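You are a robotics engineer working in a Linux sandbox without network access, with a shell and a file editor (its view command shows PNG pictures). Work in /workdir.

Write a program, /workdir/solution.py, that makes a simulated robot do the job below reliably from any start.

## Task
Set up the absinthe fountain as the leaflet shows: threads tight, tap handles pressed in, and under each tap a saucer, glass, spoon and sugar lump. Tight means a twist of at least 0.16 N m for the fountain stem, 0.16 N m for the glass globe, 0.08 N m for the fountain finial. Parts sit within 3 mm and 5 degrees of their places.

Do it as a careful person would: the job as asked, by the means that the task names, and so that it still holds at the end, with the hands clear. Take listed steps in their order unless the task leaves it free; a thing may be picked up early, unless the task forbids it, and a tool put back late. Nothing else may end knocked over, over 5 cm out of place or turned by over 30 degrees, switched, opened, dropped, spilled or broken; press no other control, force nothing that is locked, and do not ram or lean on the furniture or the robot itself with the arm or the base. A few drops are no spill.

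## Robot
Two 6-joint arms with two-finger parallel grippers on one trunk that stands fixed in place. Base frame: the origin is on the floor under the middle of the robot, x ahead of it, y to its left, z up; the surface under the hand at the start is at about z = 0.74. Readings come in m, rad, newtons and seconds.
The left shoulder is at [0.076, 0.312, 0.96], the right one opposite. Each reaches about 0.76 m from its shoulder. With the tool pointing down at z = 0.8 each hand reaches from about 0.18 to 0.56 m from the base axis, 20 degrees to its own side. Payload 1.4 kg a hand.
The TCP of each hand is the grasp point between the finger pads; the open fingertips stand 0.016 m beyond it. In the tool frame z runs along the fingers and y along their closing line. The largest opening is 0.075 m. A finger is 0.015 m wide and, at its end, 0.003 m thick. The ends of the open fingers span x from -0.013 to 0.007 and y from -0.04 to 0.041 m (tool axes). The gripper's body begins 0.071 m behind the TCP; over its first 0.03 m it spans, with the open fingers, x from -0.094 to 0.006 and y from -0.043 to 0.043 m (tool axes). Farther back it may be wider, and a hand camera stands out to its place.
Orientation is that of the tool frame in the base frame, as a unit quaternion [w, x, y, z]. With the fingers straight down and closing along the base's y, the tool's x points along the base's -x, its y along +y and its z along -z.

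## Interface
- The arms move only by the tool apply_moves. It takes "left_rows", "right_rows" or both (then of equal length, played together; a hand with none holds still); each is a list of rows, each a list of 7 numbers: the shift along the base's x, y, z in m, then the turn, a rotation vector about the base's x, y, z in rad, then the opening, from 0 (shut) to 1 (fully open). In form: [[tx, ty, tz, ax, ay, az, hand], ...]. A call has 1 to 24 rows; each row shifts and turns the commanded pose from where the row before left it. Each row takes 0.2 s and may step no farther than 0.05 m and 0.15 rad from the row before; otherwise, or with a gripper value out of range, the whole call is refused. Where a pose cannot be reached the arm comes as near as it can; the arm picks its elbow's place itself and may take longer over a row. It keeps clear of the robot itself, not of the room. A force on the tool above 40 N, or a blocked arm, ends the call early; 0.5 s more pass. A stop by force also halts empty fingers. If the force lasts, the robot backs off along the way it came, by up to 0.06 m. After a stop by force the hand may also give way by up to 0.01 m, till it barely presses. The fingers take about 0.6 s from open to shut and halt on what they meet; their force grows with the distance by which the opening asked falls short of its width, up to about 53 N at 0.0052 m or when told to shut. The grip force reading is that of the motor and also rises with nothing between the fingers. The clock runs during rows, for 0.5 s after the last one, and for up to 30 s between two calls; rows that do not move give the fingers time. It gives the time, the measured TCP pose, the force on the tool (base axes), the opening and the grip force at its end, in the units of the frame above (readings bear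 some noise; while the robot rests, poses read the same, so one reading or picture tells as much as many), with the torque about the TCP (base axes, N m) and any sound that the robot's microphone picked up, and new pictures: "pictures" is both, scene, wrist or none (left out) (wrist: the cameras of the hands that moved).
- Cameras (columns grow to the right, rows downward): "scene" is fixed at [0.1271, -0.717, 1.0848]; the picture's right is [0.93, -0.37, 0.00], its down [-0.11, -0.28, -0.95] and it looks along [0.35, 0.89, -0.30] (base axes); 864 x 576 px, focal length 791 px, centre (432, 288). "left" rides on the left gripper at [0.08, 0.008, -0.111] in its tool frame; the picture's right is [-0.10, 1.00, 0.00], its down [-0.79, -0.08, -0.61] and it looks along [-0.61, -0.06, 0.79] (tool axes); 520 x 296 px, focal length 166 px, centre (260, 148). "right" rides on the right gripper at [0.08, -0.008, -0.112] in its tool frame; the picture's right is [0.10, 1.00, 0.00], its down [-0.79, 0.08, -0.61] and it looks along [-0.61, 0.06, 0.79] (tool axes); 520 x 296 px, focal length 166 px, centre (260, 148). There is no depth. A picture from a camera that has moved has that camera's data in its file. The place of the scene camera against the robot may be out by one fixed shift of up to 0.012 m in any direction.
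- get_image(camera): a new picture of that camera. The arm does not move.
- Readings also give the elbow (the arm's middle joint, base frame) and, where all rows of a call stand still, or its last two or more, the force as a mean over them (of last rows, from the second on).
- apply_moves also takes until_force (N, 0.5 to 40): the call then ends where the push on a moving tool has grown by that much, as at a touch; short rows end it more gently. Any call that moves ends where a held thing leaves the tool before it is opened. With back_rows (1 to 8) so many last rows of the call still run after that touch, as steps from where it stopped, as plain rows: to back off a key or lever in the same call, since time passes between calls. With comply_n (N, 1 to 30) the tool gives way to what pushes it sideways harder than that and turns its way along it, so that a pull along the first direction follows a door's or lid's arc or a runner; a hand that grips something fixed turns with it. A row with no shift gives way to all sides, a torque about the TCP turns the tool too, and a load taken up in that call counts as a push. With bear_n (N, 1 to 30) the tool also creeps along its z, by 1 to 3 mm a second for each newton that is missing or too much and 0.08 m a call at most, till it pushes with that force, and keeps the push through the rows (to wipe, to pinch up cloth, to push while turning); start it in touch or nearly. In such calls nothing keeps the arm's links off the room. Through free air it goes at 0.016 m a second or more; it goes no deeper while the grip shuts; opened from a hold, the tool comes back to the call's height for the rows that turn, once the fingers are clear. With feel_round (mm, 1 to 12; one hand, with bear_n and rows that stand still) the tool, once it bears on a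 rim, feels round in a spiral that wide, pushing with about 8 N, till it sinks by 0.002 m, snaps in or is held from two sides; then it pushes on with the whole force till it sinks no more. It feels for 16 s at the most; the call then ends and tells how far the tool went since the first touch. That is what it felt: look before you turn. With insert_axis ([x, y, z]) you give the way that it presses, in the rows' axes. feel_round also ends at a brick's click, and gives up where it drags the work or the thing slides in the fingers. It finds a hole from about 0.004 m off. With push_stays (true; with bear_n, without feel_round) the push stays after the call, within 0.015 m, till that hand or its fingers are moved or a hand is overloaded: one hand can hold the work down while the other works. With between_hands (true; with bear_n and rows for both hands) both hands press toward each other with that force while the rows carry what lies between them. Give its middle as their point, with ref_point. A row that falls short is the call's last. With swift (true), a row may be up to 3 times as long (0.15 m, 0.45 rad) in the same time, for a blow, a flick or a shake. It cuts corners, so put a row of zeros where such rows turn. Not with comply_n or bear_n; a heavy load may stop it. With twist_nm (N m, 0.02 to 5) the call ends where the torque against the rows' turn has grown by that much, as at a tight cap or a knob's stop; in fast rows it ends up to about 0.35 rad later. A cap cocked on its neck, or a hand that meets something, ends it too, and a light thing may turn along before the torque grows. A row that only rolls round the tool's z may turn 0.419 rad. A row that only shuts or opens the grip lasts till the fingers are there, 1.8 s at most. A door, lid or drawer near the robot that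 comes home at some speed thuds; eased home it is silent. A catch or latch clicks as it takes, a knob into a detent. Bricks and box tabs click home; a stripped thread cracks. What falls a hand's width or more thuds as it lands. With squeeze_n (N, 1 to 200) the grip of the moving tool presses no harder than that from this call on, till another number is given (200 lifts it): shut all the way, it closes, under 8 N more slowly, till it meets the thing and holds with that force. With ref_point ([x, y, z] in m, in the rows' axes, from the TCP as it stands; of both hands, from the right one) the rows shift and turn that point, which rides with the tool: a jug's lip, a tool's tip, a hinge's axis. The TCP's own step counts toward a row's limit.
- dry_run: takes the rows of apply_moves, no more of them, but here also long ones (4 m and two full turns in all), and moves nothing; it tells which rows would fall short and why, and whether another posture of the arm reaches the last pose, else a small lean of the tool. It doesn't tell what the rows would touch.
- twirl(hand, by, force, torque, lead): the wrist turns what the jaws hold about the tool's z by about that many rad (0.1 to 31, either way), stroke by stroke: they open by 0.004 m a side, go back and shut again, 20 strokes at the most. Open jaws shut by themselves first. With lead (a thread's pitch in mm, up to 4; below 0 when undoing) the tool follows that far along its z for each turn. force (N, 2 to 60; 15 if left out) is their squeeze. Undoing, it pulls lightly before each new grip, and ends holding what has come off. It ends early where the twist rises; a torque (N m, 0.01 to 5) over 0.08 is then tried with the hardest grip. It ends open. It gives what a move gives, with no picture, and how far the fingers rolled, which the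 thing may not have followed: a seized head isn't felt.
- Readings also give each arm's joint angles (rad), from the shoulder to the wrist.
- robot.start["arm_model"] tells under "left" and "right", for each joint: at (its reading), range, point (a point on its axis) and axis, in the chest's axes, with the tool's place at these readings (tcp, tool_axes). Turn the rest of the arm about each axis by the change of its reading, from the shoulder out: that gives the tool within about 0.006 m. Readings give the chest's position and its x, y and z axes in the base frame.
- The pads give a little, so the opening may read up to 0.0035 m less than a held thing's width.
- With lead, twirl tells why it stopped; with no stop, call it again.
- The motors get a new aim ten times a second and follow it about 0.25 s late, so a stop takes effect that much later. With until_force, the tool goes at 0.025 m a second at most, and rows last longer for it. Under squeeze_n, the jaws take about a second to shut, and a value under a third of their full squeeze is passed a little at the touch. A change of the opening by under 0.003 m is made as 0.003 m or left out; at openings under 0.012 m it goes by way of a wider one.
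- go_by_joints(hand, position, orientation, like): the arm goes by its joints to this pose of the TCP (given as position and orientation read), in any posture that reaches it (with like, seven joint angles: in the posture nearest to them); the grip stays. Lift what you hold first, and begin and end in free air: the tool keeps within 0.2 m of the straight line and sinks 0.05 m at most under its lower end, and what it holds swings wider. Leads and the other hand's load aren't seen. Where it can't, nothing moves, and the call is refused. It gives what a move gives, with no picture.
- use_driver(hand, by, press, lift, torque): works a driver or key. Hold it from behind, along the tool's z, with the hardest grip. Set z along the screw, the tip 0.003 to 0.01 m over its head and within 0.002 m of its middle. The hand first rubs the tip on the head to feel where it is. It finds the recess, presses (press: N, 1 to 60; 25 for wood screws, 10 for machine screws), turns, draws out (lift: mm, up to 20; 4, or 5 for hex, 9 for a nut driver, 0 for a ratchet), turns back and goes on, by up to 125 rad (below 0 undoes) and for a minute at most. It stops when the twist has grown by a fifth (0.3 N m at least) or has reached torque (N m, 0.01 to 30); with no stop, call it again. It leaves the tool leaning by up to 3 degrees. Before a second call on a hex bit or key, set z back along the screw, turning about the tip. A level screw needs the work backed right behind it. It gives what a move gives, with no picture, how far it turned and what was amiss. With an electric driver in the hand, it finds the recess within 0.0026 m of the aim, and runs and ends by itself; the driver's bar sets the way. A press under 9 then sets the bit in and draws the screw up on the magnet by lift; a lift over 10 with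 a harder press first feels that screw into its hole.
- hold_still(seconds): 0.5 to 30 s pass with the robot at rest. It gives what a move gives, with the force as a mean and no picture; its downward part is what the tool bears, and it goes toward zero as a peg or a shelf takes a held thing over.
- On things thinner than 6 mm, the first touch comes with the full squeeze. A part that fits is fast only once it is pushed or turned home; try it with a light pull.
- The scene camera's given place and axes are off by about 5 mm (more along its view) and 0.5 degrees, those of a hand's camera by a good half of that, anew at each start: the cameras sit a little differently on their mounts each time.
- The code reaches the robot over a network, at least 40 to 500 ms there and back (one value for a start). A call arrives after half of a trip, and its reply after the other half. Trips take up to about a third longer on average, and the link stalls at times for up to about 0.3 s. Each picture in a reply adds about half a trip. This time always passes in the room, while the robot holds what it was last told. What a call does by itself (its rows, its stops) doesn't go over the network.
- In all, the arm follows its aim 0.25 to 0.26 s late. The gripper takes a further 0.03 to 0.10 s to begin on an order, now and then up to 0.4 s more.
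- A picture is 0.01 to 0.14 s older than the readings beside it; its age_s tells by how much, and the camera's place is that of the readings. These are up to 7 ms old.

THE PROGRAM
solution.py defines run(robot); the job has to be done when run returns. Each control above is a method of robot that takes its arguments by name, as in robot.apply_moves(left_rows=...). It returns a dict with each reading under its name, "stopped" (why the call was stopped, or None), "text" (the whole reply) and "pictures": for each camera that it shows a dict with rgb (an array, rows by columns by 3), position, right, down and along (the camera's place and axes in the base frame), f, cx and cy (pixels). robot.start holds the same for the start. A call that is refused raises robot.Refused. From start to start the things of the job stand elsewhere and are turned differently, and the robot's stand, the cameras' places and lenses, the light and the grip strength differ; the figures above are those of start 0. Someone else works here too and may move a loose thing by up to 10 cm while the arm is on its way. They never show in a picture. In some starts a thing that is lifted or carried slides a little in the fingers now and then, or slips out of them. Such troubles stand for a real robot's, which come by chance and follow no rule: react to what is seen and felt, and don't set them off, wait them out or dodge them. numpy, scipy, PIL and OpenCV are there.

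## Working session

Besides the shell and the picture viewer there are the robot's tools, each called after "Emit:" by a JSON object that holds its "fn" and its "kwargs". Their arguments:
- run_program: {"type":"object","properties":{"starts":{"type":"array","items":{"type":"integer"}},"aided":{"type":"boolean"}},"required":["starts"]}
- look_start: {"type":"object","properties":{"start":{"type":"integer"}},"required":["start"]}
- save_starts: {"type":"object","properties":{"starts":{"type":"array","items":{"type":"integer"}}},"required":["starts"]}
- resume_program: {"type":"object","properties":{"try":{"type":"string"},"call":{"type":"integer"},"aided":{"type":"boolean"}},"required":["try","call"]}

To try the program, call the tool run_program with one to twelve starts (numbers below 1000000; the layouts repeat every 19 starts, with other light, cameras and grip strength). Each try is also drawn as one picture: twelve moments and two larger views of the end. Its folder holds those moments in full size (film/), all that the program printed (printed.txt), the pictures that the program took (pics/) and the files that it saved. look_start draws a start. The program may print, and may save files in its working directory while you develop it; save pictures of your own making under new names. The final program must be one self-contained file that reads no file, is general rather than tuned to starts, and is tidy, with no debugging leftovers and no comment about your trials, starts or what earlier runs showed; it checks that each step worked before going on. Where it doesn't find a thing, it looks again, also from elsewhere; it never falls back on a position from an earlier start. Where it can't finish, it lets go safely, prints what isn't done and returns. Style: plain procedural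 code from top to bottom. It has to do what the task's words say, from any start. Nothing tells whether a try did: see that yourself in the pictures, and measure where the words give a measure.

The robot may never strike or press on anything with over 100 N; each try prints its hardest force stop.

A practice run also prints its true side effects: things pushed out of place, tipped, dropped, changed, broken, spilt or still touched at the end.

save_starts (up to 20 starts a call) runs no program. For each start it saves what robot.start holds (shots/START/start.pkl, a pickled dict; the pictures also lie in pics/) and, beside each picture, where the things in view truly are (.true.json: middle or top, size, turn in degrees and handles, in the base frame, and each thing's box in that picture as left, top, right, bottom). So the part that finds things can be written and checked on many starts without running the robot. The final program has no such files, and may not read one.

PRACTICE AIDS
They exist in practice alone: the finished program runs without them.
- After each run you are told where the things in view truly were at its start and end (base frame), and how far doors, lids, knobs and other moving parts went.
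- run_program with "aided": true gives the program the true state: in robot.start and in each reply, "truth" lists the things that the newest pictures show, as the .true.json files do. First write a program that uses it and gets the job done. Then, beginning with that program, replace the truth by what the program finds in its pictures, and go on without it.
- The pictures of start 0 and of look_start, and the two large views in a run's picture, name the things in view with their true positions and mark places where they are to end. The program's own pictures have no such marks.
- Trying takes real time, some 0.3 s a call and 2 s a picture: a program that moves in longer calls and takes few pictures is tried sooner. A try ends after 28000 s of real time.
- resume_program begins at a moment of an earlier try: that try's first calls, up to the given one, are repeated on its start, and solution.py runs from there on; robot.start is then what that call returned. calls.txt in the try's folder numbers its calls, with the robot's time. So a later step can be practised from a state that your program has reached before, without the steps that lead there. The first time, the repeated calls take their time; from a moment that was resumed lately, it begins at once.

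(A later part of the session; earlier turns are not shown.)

```bash
cd /workdir/src; cat head.py kin.py solid.py parts.py arm.py
```

```text
"""Sets up the absinthe fountain with two arms, guided by the hand cameras."""
from itertools import product
from types import SimpleNamespace as Bag

import cv2
import numpy as np
from scipy import linalg, ndimage, sparse
from scipy.spatial import ConvexHull
from scipy.spatial.transform import Rotation

cv2.setNumThreads(1)
rad = np.radians
norm = np.linalg.norm
rng = np.random.default_rng(0)
HANDS = ("left", "right")
SIDE = {"left": 1.0, "right": -1.0}
JOINTS = [0, 1, 3, 4, 5, 6]
Q_LOW = np.array([-2.583, -1.535, 0.035, -1.535, 0.035, -2.059])
Q_HIGH = np.array([3.019, 2.059, 3.054, 1.535, 3.106, 2.059])
SHOULDER_Z = 0.96
UPPER, FORE_X, FORE_Z, WRIST, PALM, CRANK = 0.264, 0.245, 0.06, 0.074, 0.1663, 0.044
EX, EY, EZ = np.eye(3)


def unit(v):
    v = np.asarray(v, float)
    return v / np.maximum(np.linalg.norm(v, axis=-1, keepdims=True), 1e-12)


def rot(v):
    return Rotation.from_rotvec(v).as_matrix()


def rotvec(R):
    return Rotation.from_matrix(R).as_rotvec()


def pose(R=np.eye(3), p=(0, 0, 0)):
    R, p = np.asarray(R, float), np.asarray(p, float)
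    T = np.zeros(np.broadcast_shapes(R.shape[:-2], p.shape[:-1]) + (4, 4))
    T[..., :3, :3], T[..., :3, 3], T[..., 3, 3] = R, p, 1
    return T


def inv(T):
    Rt = np.swapaxes(T[..., :3, :3], -1, -2)
    return pose(Rt, -(Rt @ T[..., :3, 3:])[..., 0])


def carry(T, pts):
    return np.asarray(pts) @ np.swapaxes(T[..., :3, :3], -1, -2) + T[..., None, :3, 3] if np.ndim(pts) > 1 else (T[..., :3, :3] @ pts) + T[..., :3, 3]


def turn_about(point, turn):
    R = rot(turn)
    return pose(R, point - R @ point)


def axis_turn(k, a):
    c, s = np.cos(a), np.sin(a)
    R = np.zeros(np.shape(a) + (3, 3))
    i, j = (k + 1) % 3, (k + 2) % 3
    R[..., k, k], R[..., i, i], R[..., j, j], R[..., i, j], R[..., j, i] = 1, c, c, -s, s
    return R


def links(hand, q):
    """Frames of the turret, upper arm, forearm, wrist, wrist yaw and tool for joint angles q."""
    q, s = np.asarray(q, float), SIDE[hand]
    A = pose(axis_turn(2, -s * q[..., 0]), (0.06, 0.3 * s, SHOULDER_Z))
    B = A @ pose(axis_turn(1, q[..., 1]), (0.02, 0, 0))
    C = B @ pose(axis_turn(1, q[..., 2] - np.pi / 2), (0, 0, UPPER))
    D = C @ pose(axis_turn(1, q[..., 3]), (FORE_X, 0, FORE_Z))
    E = D @ pose(axis_turn(2, s * (q[..., 4] - np.pi / 2)), (WRIST, 0, 0))
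    F = E @ pose(axis_turn(0, -s * q[..., 5])) @ pose([[0, 0, 1], [0, 1, 0], [-1, 0, 0]], (PALM, 0, -CRANK))
    return A, B, C, D, E, F


def fk(hand, q):
    return links(hand, q)[5]


def ik(hand, T):
    """Joint angles for tool poses, and by how much (rad) they stay inside the limits."""
    s = SIDE[hand]
    x, z = T[..., :3, 0], T[..., :3, 2]
    w = T[..., :3, 3] - PALM * z - CRANK * x - (0.06, 0.3 * s, SHOULDER_Z)
    yaw = np.arctan2(w[..., 1], w[..., 0])
    c, n = np.cos(yaw), np.sin(yaw)
    zr, zl = c * z[..., 0] + n * z[..., 1], c * z[..., 1] - n * z[..., 0]
    swing, pitch = np.arcsin(np.clip(zl, -1, 1)), np.arctan2(-z[..., 2], zr)
    pitch = np.where(pitch < -2.0, pitch + 2 * np.pi, pitch)
    r = np.hypot(w[..., 0], w[..., 1]) - 0.02 - WRIST * np.cos(pitch)
    h = w[..., 2] + WRIST * np.sin(pitch)
    fore = np.hypot(FORE_X, FORE_Z)
    bend = (r * r + h * h - UPPER ** 2 - fore ** 2) / (2 * UPPER * fore)
    elbow = np.arccos(np.clip(bend, -1, 1))
    q2 = np.arctan2(r, h) - np.arctan2(fore * np.sin(elbow), UPPER + fore * np.cos(elbow))
    q3 = elbow + np.arctan2(FORE_Z, FORE_X)
    E = axis_turn(2, yaw) @ axis_turn(1, pitch) @ axis_turn(2, swing)
    local = (np.swapaxes(E, -1, -2) @ x[..., None])[..., 0]
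    roll = np.arctan2(local[..., 1], -local[..., 2])
    q = np.stack([-s * yaw, q2, q3, pitch - q2 - q3 + np.pi / 2, np.pi / 2 + s * swing, -s * roll], -1)
    room = np.minimum(q - Q_LOW, Q_HIGH - q).min(-1)
    return q, np.minimum(room, np.where(bend < 1, elbow, (1 - bend) * 10))


def tool_frame(z, y):
    z = unit(z)
    x = unit(np.cross(y, z))
    return np.stack([x, np.cross(z, x), np.broadcast_to(z, x.shape)], -1)


def aim(azimuth, pitch, roll=0.0):
    """Tool orientation pointing along an azimuth, pitched below the level; roll 0 has the camera underneath."""
    return axis_turn(2, azimuth) @ axis_turn(1, np.asarray(pitch) + np.pi / 2) @ axis_turn(2, roll)
STRIDES = np.linspace(0, 1, 20)[1:] ** 1.5


def at(x=0, y=0, z=0, turn=(0, 0, 0)):
    """A pose from mm and a rotation vector in degrees."""
    return pose(rot(rad(turn)), np.array([x, y, z]) / 1000)


def lathe(profile, material, place=np.eye(4), solid=True, inside_from=99):
    """A solid of revolution from its outline, given as (radius, height) in mm, counterclockwise.

    Its links are pairs of surface points with their normals; a contour crosses those that turn away from the eye.
    The stretches of the outline from inside_from on show no contour.
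    """
    outline = np.array(profile, float) / 1000
    ends = np.roll(outline, -1, 0)
    low, top, cell = np.array([0, outline[:, 1].min() - 0.006]), outline.max(0), 0.0004
    grid = np.stack(np.meshgrid(*[np.arange(a, b + 0.006, cell) for a, b in zip(low, top)], indexing="ij"), -1)
    distance, inside = np.full(grid.shape[:2], np.inf), np.zeros(grid.shape[:2], bool)
    spacing = np.clip(top[0] / 9, 0.0012, 0.0035)
    normals = unit(ends - outline)[:, ::-1] * (1, -1)
    rings = []
    for k, (a, b) in enumerate(zip(outline, ends)):
        if a[1] != b[1]:
            inside ^= ((a[1] > grid[..., 1]) != (b[1] > grid[..., 1])) & (
                grid[..., 0] < a[0] + (grid[..., 1] - a[1]) * (b[0] - a[0]) / (b[1] - a[1]))
        if a[0] + b[0] > 0:
            along = np.clip((grid - a) @ (b - a) / ((b - a) @ (b - a)), 0, 1)
            distance = np.minimum(distance, norm(grid - a - along[..., None] * (b - a), axis=-1))
            first, last = [unit(normals[k] + n * (n @ normals[k] > 0.8)) for n in (normals[k - 1], normals[(k + 1) % len(normals)])]
            if k < inside_from:
                rings.append(np.linspace(np.r_[a, first], np.r_[b, last], int(norm(b - a) / spacing) + 2))
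    rings = np.concatenate(rings + [rings[0][:1]] * int(outline[:, 0].min() > 0 and inside_from > len(outline)))
    turn = np.linspace(0, 2 * np.pi, int(2 * np.pi * top[0] / spacing) + 7)
    c, s = np.cos(turn)[:, None], np.sin(turn)[:, None]
    r, z, nr, nz = rings.T
    mesh = np.stack([r * c, r * s, z + 0 * c, nr * c, nr * s, nz + 0 * c], -1)
    links = np.concatenate([np.concatenate([mesh[1:, :-1], mesh[1:, 1:]], -1).reshape(-1, 12),
                            np.concatenate([mesh[:-1], mesh[1:]], -1).reshape(-1, 12)])
    links = links[(norm(links[:, :6] - links[:, 6:], axis=1) > 1e-6) & (norm(links[:, :2], axis=1) > 1e-4)]
    return Bag(planes=None, place=place, material=material, solid=solid, links=links, skin=mesh[1:].reshape(-1, 6),
               table=np.float32(np.where(inside, -distance, distance)), low=low, cell=cell,
               box=np.array([[-top[0], -top[0], outline[:, 1].min()], [top[0], top[0], top[1]]]))


def hull(corners, material, place=np.eye(4), solid=True):
    """A convex solid from its corners in mm."""
    corners = np.array(corners, float) / 1000
    body = ConvexHull(corners)
    spacing = np.clip(np.ptp(corners, axis=0).max() / 60, 0.0015, 0.02)
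    links, skin = [], []
    for k, (face, neighbours) in enumerate(zip(body.simplices, body.neighbors)):
        normal = body.equations[k, :3]
        for corner, neighbour in enumerate(neighbours):
            a, b = corners[np.delete(face, corner)]
            if neighbour > k and normal @ body.equations[neighbour, :3] < 0.9999:
                count = int(norm(b - a) / spacing) + 1
                links += [np.r_[p, normal, p, body.equations[neighbour, :3]] for p in a + np.outer(np.arange(count) + 0.5, b - a) / count]
        count = int(norm(np.cross(*(corners[face[1:]] - corners[face[0]]))) / (3 * spacing) ** 2) + 1
        skin.append(np.c_[rng.dirichlet(np.ones(3), count) @ corners[face], np.tile(normal, (count, 1))])
    links = np.array(links)
    return Bag(planes=np.unique(body.equations.round(6), axis=0), place=place, material=material, solid=solid, links=links,
               skin=np.concatenate(skin + [np.c_[links[:, :3], unit(links[:, 3:6] + links[:, 9:])]]),
               box=np.array([corners.min(0), corners.max(0)]))


def slab(outline, bottom, top, material, place=np.eye(4)):
    return hull([(x, y, z) for x, y in outline for z in (bottom, top)], material, place)


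def block(low, high, material, place=np.eye(4)):
    return slab([(x, y) for x in (low[0], high[0]) for y in (low[1], high[1])], low[2], high[2], material, place)


def rod(radius, bottom, top, material, place=np.eye(4), solid=True):
    return lathe([(0, bottom), (radius, bottom), (radius, top), (0, top)], material, place, solid)


def piece_distance(piece, p):
    if piece.planes is not None:
        outside = np.sqrt(np.maximum(np.maximum(piece.box[0] - p, p - piece.box[1]), 0) ** 2 @ np.ones(3))
        inside = (piece.planes[:, :3] @ p.T + piece.planes[:, 3:]).max(0)
        return np.where(outside > 0, np.maximum(outside, inside), inside)
    r, z = np.sqrt(p[:, 0] ** 2 + p[:, 1] ** 2) / piece.cell, (p[:, 2] - piece.low[1]) / piece.cell
    i, j = np.minimum(r, len(piece.table) - 1), np.clip(z, 0, piece.table.shape[1] - 1)
    near, beyond = piece.table[(i + 0.5).astype(int), (j + 0.5).astype(int)], np.sqrt((r - i) ** 2 + (z - j) ** 2) * piece.cell
    return np.where(beyond > 0, np.sqrt(beyond * (beyond + 0.012) + near ** 2), near)


def pieces_distance(pieces, points):
    return np.min([piece_distance(p, (points - p.place[:3, 3]) @ p.place[:3, :3]) for p in pieces if p.solid] + [np.ones(len(points))], 0)


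def thinned(points, spacing):
    """Indices that keep one of the points in each cell of a grid."""
    cells = np.floor(points / spacing).astype(np.int64)
    return np.unique(cells @ 10007 ** np.arange(points.shape[1]), return_index=True)[1]


def shape(*pieces, **traits):
    """Joins pieces; what lies buried in another piece is left out of the links and the skin."""
    links, skins, materials, paints = [], [], [], []
    for piece in pieces:
        R, rest = piece.place[:3, :3], [p for p in pieces if p is not piece]
        alike = [p for p in rest if p.material == piece.material]
        own = (piece.links.reshape(-1, 3) @ R.T).reshape(-1, 4, 3) + np.outer((1, 0, 1, 0), piece.place[:3, 3])
        lean = 0.0005 * (own[:, 1] - own[:, 3])
        kept = (pieces_distance(rest, own[:, 0]) > -0.0004) & (
            np.minimum(pieces_distance(alike, own[:, 0] + lean), pieces_distance(alike, own[:, 0] - lean)) > -0.0002)
        links.append(own[kept])
        materials += [piece.material] * kept.sum()
        skin = np.c_[carry(piece.place, piece.skin[:, :3]), piece.skin[:, 3:] @ R.T]
        skins.append(skin[(pieces_distance(rest, skin[:, :3] + 0.001 * skin[:, 3:]) > 0) & piece.solid])
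        paints += [piece.material] * len(skins[-1])
    links, skin = np.concatenate(links), np.concatenate(skins)
    box = np.array([f(np.r_[links[:, 0], skin[:, :3]], 0) for f in (np.min, np.max)])
    size = norm(box[1] - box[0]) / 2
    few = thinned(skin[:, :3], np.clip(size / 9, 0.003, 0.008))
    crease = (norm(links[:, 0] - links[:, 2], axis=1) < 1e-6) & ((links[:, 1] * links[:, 3]).sum(1) < 0.85)
    tangents = np.concatenate([links[:, 1::2], -(links[:, ::2] * links[:, 1::2]).sum(2, keepdims=True)], 2)
    return Bag(pieces=pieces, links=np.float32(links), tangents=np.float32(tangents.transpose(1, 2, 0)).copy(), crease=crease, materials=np.array(materials), skin=skin[few, :3],
               normals=skin[few, 3:], paints=np.array(paints)[few], centre=box.mean(0), size=size,
               corners=np.stack(np.meshgrid(*box.T), -1).reshape(-1, 3), **traits)


def opaque(form, place, slack=0.0004):
    """The pieces of a shape that can hide something, each with its place and by how much it counts as thinner."""
    return [(piece, place @ piece.place, slack) for piece in form.pieces if piece.solid and piece.material != GLASS]


def blocked(screens, points, eye):
    """Which of the points some opaque pieces hide from the eye."""
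    result = np.zeros(len(points), bool)
    for piece, frame, slack in screens:
        p, way = ((points - frame[:3, 3]) @ frame[:3, :3]).T, ((eye - points) @ frame[:3, :3]).T + 1e-12
        if piece.planes is None:
            a, b = (piece.box[0, :, None] + slack - p) / way, (piece.box[1, :, None] - slack - p) / way
            enter, leave = np.minimum(a, b).max(0, initial=0), np.maximum(a, b).min(0, initial=1)
        else:
            slope = piece.planes[:, :3] @ way
            cuts = -(piece.planes[:, :3] @ p + piece.planes[:, 3:] + slack) / slope
            enter, leave = np.where(slope < 0, cuts, 0).max(0, initial=0), np.where(slope >= 0, cuts, 1).min(0, initial=1)
        hit = np.nonzero((enter < leave) & ~result)[0]
        if piece.planes is None and len(hit):
            steps = enter[hit, None] + (leave - enter)[hit, None] * STRIDES
            inner = piece_distance(piece, (p[:, hit, None] + steps * way[:, hit, None]).reshape(3, -1).T)
            hit = hit[inner.reshape(steps.shape).min(1) < -slack]
        result[hit] = True
    return result


def contour(form, place, eye):
    """Points on the edges that an eye sees of a shape: their outward normals, materials, and which are on an outline."""
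    local = (eye - place[:3, 3]) @ place[:3, :3]
    a, b = np.float32([*local, 1]) @ form.tangents
    outline = (a > 0) != (b > 0)
    found = np.nonzero(outline | form.crease & ((a > 0) | (form.materials == GLASS)))[0]
    (p, n, q, m), a, b, outline = form.links[found].transpose(1, 0, 2), a[found], b[found], outline[found]
    share = np.where(outline, a / np.where(outline, a - b, 1), 0)[:, None]
    points = p + share * (q - p)
    normals = np.where(outline[:, None], n + share * (m - n), np.cross(np.cross(n, m), local - points))
    return carry(place, points), unit(normals) @ place[:3, :3].T, form.materials[found], outline
GOLD, STEEL, GLASS, WHITE, WOOD, RED, BLUE, BLACK, GREY = range(9)
ALONG_X = (0, 90, 0)
FINGER_CORNERS = [(x, y, z) for z, back, thick in ((16, -9, 3), (-40, -60, 19), (-52, -94, 24), (-68, -94, 24))
                  for x in (6, back) for y in (0, thick)]
FINGERS = {side: shape(hull(np.multiply(FINGER_CORNERS, (1, side, 1)), GREY)) for side in (1, -1)}
HAND_BODY = shape(block((-94, -45, -100), (4, 45, -66), GREY), rod(32, -170, -100, GREY, at(-44)))


def hand_parts(opening):
    return [(form, at(y=500 * side * opening)) for side, form in FINGERS.items()] + [(HAND_BODY, np.eye(4))]


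def tap(side):
    turn = at(turn=(0, 0, 90 - 90 * side))
    return [rod(4.9, 15, 79, GOLD, turn @ at(z=9.2, turn=ALONG_X)),
            lathe([(0, 0), (7.4, 0), (9.3, 3), (9.3, 22.4), (5.8, 22.4), (4.8, 21.4), (4.8, 8), (0, 8)], GOLD, turn @ at(86)),
            rod(3, 93, 111, GOLD, turn @ at(z=9.5, turn=ALONG_X)),
            rod(3, -1, 11, GOLD, turn @ at(111, 0, 9.2, (0, 135, 0))),
            rod(3, -11.8, 3, GOLD, turn @ at(118))]


def edgeless(piece):
    piece.links = piece.links[:0]
    return piece


def part(*pieces, folds=0, mass=0.0, balance=None, rests=((0, 0, 0),)):
    """A kind of thing, upright as it is assembled.

    Folds counts its like turns about the upright (0: round), and balance is the height of its centre of weight in mm.
    Rests are the ways it lies on the table, each a tilt and a spin in degrees and the height of its support in mm.
    """
    form = shape(*pieces, folds=folds, mass=mass, rests=[])
    form.weight_at = form.skin.mean(0) if balance is None else balance / 1000 * EZ
    for tilt, spin, height in rests:
        turned = at(turn=(0, tilt, 0)) @ at(turn=(0, 0, spin))
        low = carry(turned, form.links[:, 0])[:, 2].min()
        form.rests.append(pose(p=np.r_[-carry(turned, form.centre)[:2], height / 1000 - low]) @ turned)
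    return form


SHAPES = {
    "leaflet": part(block((0, -210, 0), (2, 210, 304), WHITE, at(z=1, turn=(0, 30, 0))),
                    edgeless(block((2, -210, 0), (192, 210, 1), GREY)),
                    edgeless(hull([(x, y, z) for x, z in ((4, 0), (124, 208), (192, 0)) for y in (-126, 126)], GREY)), folds=1),
    "plinth": part(block((-175, -62.5, 0), (175, 62.5, 20), WHITE),
                   lathe([(0, 20), (3.7, 20), (3.7, 30.5), (2.9, 31.5), (2.9, 33), (0, 33)], GOLD),
                   *[lathe([(36.2, 17), (37.2, 17), (37.2, 20), (36.2, 20)], STEEL, at(x), solid=False) for x in (-117.5, 117.5)],
                   folds=2),
    "stem": part(lathe([(4.4, 0), (22.9, 0), (22.9, 5), (15.7, 10), (10.9, 18), (8.9, 30), (9.2, 50), (13.4, 70), (15.5, 90),
                        (13.3, 110), (9.9, 135), (8.5, 160), (8.3, 190), (14.4, 200), (14.4, 210), (4.2, 210), (4.2, 237), (3, 240),
                        (0, 240), (0, 14), (4.4, 14)], GOLD), mass=0.46, balance=96, rests=((0, 0, 0), (92.4, 0, 0))),
    "bar": part(lathe([(5.2, 0), (15.5, 0), (17.8, 3.5), (17.8, 15), (16.3, 18.4), (5.2, 18.4)], GOLD), *tap(1), *tap(-1),
                folds=2, mass=0.19, rests=((0, 0, 19.7),)),
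    "bar stand": part(block((-60, -23.5, 0), (60, 23.5, 15.3), WOOD), rod(15.8, 15.3, 31.5, WOOD), folds=2),
    "washer": part(lathe([(5.4, 0), (15.9, 0), (15.9, 3), (5.4, 3)], RED), mass=0.003, rests=((0, 0, 16), (0, 0, 0))),
    "washer stand": part(lathe([(0, 0), (21.8, 0), (21.8, 6), (8.7, 6), (8.7, 16), (4, 16), (4, 23), (0, 23)], WOOD)),
    "globe": part(lathe([(5, 0), (25, 0), (25, 4), (21, 7), (29, 16), (0, 16), (0, 12), (5, 12)], GOLD),
                  lathe([(29, 16), (42, 30), (52.5, 52), (55, 72), (50.5, 98), (40.5, 116), (31, 129), (33, 140), (30, 140),
                         (28, 128), (47, 98), (52, 70), (39, 31), (28, 20)], GLASS, inside_from=8),
                  mass=0.43, balance=52, rests=((0, 0, 0), (66, 0, 0))),
    "handle": part(lathe([(0, 0), (3.7, 0), (4.5, 1), (4.5, 13.7), (7.9, 13.7), (7.9, 17), (0, 17)], GOLD),
                   block((-10.8, -2.7, 17), (10.8, 2.7, 35), BLACK), folds=2, mass=0.015, rests=((105, 90, 0), (0, 0, 4.3))),
    "holder": part(block((-51.5, -20, 0), (51.5, 20, 18), WOOD), folds=2),
    "guard": part(lathe([(0, 0), (25, 0), (25, 3), (2.9, 4.5), (2.9, 101), (6.7, 101), (6.7, 112.6), (0, 112.6)], STEEL), mass=0.06),
    "lid": part(lathe([(0, 0), (27.8, 0), (27.8, 7.6), (36.2, 7.6), (36.2, 15.6), (28, 21.5), (14, 26.6), (2.2, 28), (2.2, 36.6),
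                       (0, 36.6)], GOLD), mass=0.14),
    "finial": part(lathe([(2.4, 0), (9.1, 0), (9.1, 3.2), (6.6, 7), (10.8, 12.2), (10.8, 22.5), (4.7, 30), (0, 33), (0, 10),
                          (2.4, 10)], GOLD), mass=0.04, rests=((90, 0, 0), (0, 0, 0))),
    "saucer": part(lathe([(0, 0), (34.5, 0), (35.5, 5), (50, 15.6), (48.6, 17.8), (33.5, 7.5), (32.5, 4.3), (0, 4.3)], WHITE),
                   lathe([(50, 15.6), (52.3, 15.6), (52.3, 18.2), (48.6, 18.2)], BLUE), mass=0.12),
    "glass": part(lathe([(0, 0), (30.5, 0), (30.5, 2), (6.5, 7), (5.8, 25), (14.5, 36), (20.6, 50), (18.8, 61), (26, 78),
                         (30.5, 100), (34, 124.5), (32, 124.5), (24, 78), (17, 50), (0, 38)], GLASS, inside_from=11), mass=0.21),
    "spoon": part(slab([(47.5, 0), (19.7, 21), (-27.4, 21), (-42.7, 4.6), (-42.7, -4.6), (-27.4, -21), (19.7, -21)], 0, 2, STEEL),
                  slab([(-40, 4.6), (-108, 6.6), (-111.3, 3), (-111.3, -3), (-108, -6.6), (-40, -4.6)], 0, 2, STEEL),
                  folds=1, mass=0.025, rests=((0, 0, 12), (0, 0, 0))),
    "rack": part(block((40, -75, 0), (50, 75, 12), WOOD), block((-50, -75, 0), (-40, 75, 12), WOOD),
                 block((-42, -8, 0), (42, 8, 4), WOOD), folds=2),
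    "sugar": part(block((-7.8, -7.8, 0), (7.8, 7.8, 16), WHITE), folds=4, mass=0.004, rests=((0, 0, 4), (0, 0, 0))),
    "dish": part(lathe([(0, 0), (34.4, 0), (39, 7.5), (37, 8.2), (32.6, 4), (0, 4)], STEEL)),
}
SHAPES["crowned lid"] = part(*SHAPES["lid"].pieces, Bag(**{**vars(SHAPES["finial"].pieces[0]), "place": at(z=28)}), mass=0.18)
BALL = part(lathe([(56 * np.sin(a), 56 - 56 * np.cos(a)) for a in np.linspace(0, np.pi, 13)], GLASS), rests=((0, 0, 0), (0, 0, 13)))
KEEP_OFF = shape(block((-130, -130, -200), (130, 130, 0), GREY))
TABLE_HALF = np.array([0.25, 0.6])
TABLE = shape(block((-250, -600, -30), (250, 600, 0), GREY))
SURROUNDINGS = shape(block((-250, -1300, -300), (250, 600, 0), GREY), block((252, -1500, -300), (600, 1500, 900), GREY),
                     block((218, -1500, 70), (260, 1500, 115), GREY), block((-250, -1300, 0), (250, -680, 200), GREY))
STIFFNESS = np.array([80.0, 80.0, 80.0, 10.0, 10.0, 10.0])
STICTION = np.array([2.5, 3.5, 3.5, 3.5, 3.0, 2.5]) * 1e-3
LINK_MASSES = [(1, 1.47, (0, 0, 0.132)), (2, 0.98, (0.12, 0, 0.054)), (3, 0.47, (0.06, 0, 0)),
               (4, 0.4, (0, 0, 0)), (5, 0.7, (-0.035, 0, -0.09))]
MAX_GAP = 0.075
MAX_LAG = 0.075

S = Bag(robot=None, now=None, table=None, aim={}, gap={}, sag={}, held={}, offset={}, flex={}, mount={}, things={}, fields={}, grips={},
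        adrift=set())


class Trouble(Exception):
    """A step did not go as planned and has to be tried again."""


def jacobian(hand, q, point=None):
    """Turn (first three rows) and shift of a point riding on the tool, for each joint."""
    frames, s = links(hand, q), SIDE[hand]
    point = frames[5][..., :3, 3] if point is None else point
    axes = np.stack([k * f[..., :3, i] for f, i, k in zip(frames, (2, 1, 1, 1, 2, 2), (-s, 1, 1, 1, s, -s))], -2)
    origins = np.stack([frames[k][..., :3, 3] for k in (0, 1, 2, 3, 4, 4)], -2)
    return np.swapaxes(np.concatenate([axes, np.cross(axes, point[..., None, :] - origins)], -1), -1, -2)


def own_torque(hand, q):
    frames, torque = links(hand, q), np.zeros(np.shape(q))
    for k, mass, centre in LINK_MASSES:
        torque[..., :k + 1] -= 9.81 * mass * jacobian(hand, q, carry(frames[k], np.array(centre, float)))[..., 5, :k + 1]
    return torque


def weight_torque(hand, q, form, places):
    return -9.81 * form.mass * jacobian(hand, q, carry(places, form.weight_at))[..., 5, :]


def load_torque(hand, q):
    held = S.held[hand]
    return weight_torque(hand, q, held.shape, fk(hand, q) @ held.in_hand) if held else np.zeros(np.shape(q))


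def told_joints(hand, q, torque):
    """The joint command at which the true angles are q, under outside torques."""
    return q - S.offset[hand] - S.flex[hand] * (own_torque(hand, q - S.offset[hand]) + torque) - torque / STIFFNESS


def read_joints(hand):
    q = np.array(S.now[hand + "_joint angles"])[JOINTS]
    J = jacobian(hand, q)[3:]
    return q + J.T @ np.linalg.solve(J @ J.T + 0.05 * np.eye(3), S.now[hand + "_position"] - fk(hand, q)[:3, 3])


def borne_torque(hand):
    """The torques that bend an arm now: its own weight, and what holds the joints off their command."""
    q = read_joints(hand)
    return own_torque(hand, q) + STIFFNESS * (q - aimed(hand))


def joints(hand):
    return read_joints(hand) + S.offset[hand] + S.flex[hand] * borne_torque(hand)


def tool(hand):
    return fk(hand, joints(hand))


def gap(hand):
    return S.now[hand + "_finger_gap"]


def call(name, **arguments):
    S.now = getattr(S.robot, name)(**arguments)
    return S.now


def motor_aim(hand, q, push=0.0, point=None):
    """The joint command that holds the true joint angles q against the load, and pushes down at a point."""
    return told_joints(hand, q, load_torque(hand, q) + push * jacobian(hand, q, point)[..., 5, :]) + S.sag[hand]


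def rows_to(hand, aims, gaps):
    """Rows that lead to joint commands, rounded as the robot rounds them, and the commanded pose after them."""
    T, rows = S.aim[hand], []
    for goal, opening in zip(fk(hand, np.clip(aims, Q_LOW + 0.02, Q_HIGH - 0.02)), np.broadcast_to(gaps, len(aims))):
        shift, turn = np.round([goal[:3, 3] - T[:3, 3], rotvec(goal[:3, :3] @ T[:3, :3].T)], 4)
        rows.append([*shift, *turn, np.clip(opening / MAX_GAP, 0, 1)])
        T = pose(rot(turn) @ T[:3, :3], T[:3, 3] + shift)
    return np.array(rows).tolist(), T


def let_go(thing):
    thing.pose, thing.since = tool(thing.hand) @ thing.in_hand, S.now["clock"]
    S.held[thing.hand] = thing.hand = None


def lose(thing, why):
    if thing.hand:
        let_go(thing)
    thing.lost = True
    raise Trouble(f"the {thing.name} {why}")


def send(hand, aims, gaps=None, **options):
    """Plays a list of joint commands, one for each row; tells why it stopped early, if it did."""
    gaps = S.gap[hand] if gaps is None else np.asarray(gaps, float)
    rows, T = rows_to(hand, np.atleast_2d(aims), gaps)
    call("apply_moves", **{hand + "_rows": rows}, pictures="none", **options)
    S.aim[hand], S.gap[hand] = T, float(np.ravel(gaps)[-1])
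    stopped, held = S.now["stopped"] or "fell short" * ("short" in S.now["text"]), S.held[hand]
    if stopped:
        q = read_joints(hand)
        S.aim[hand], S.sag[hand] = fk(hand, q - S.now[hand + "_force"] @ jacobian(hand, q)[3:] / STIFFNESS), np.zeros(6)
        S.adrift.add(hand)
    if held and ("left the tool" in stopped or gap(hand) < min(0.4 * held.grip.width, 0.004)):
        lose(held, "slipped out of the fingers")
    return stopped


def find_aim(hand):
    """A stop resets an arm's command; in free air that command can be told from where the arm hangs."""
    if hand in S.adrift:
        q = read_joints(hand)
        S.aim[hand] = fk(hand, q - load_torque(hand, q) / STIFFNESS)
        S.adrift.remove(hand)


def held_back(hand, point):
    """How far a point on the tool is kept from where the command and the load would put it."""
    q = read_joints(hand)
    return jacobian(hand, q, carry(fk(hand, q), point))[3:] @ (aimed(hand) + load_torque(hand, q) / STIFFNESS - q)


def aimed(hand):
    return ik(hand, S.aim[hand])[0]


def follow(hand, path, speed=1.0, push=0.0, point=None):
    """Moves through true joint angles, easing in and out; speed 1 is about 0.17 m a second."""
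    path = np.concatenate([aimed(hand)[None], motor_aim(hand, np.atleast_2d(path), push, point)])
    fine = np.concatenate([np.linspace(a, b, 12, endpoint=False) for a, b in zip(path, path[1:])] + [path[-1:]])
    T = fk(hand, fine)
    turn = np.linalg.norm(rotvec(T[1:, :3, :3] @ np.swapaxes(T[:-1, :3, :3], 1, 2)), axis=1)
    cost = np.maximum(np.linalg.norm(np.diff(T[:, :3, 3], axis=0), axis=1) / 0.034, turn / 0.135)
    far = np.r_[0, np.cumsum(np.maximum(cost, np.abs(np.diff(fine, axis=0)).max(1) / 0.16) + 1e-9)] / speed
    legs = int(np.ceil(far[-1] / 21))
    for leg in range(legs):
        count = int(np.ceil(far[-1] / legs)) + 2
        pace = np.minimum(1, np.minimum(np.arange(1, count + 1), np.arange(count, 0, -1)) / 2.5)
        at = (leg + np.cumsum(pace) / pace.sum()) * far[-1] / legs
        aims = np.stack([np.interp(at, far, fine[:, j]) for j in range(6)], 1)
        step = np.diff(np.r_[aimed(hand)[None], aims], axis=0)
        stopped = send(hand, aims + STICTION * np.tanh(np.cumsum(step[::-1], 0)[::-1] / 0.004) * (speed < 0.6))
        if stopped:
            return stopped
    return None


def settle(hand, goal, point=np.zeros(3), tolerance=0.0008, tries=7):
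    """Brings a point that rides on the tool precisely to where it is at the goal's true joint angles; gives up if something is in the way."""
    for turn in range(tries):
        q = joints(hand)
        here = carry(fk(hand, q), point)
        miss, step = carry(fk(hand, goal), point) - here, (goal - q) * (np.abs(goal - q) > 0.012)
        if norm(miss) < tolerance * (1 + turn / 10) and np.abs(step).max() < 0.025:
            break
        if held_back(hand, point) @ unit(miss) > 0.011:
            log("  settle blocked", miss * 1000, held_back(hand, point) * 1000, felt(hand))  # dev
            follow(hand, q, 0.25)
            return False
        J = jacobian(hand, q, here)[3:]
        step[:3] += np.linalg.solve(J[:, :3].T @ J[:, :3] + 0.002 * np.eye(3), J[:, :3].T @ (miss - J @ step))
        send(hand, [aimed(hand) + np.clip(step, -0.04, 0.04)] * 2)
    S.sag[hand] = S.sag[hand] + aimed(hand) - motor_aim(hand, goal)
    return True
```

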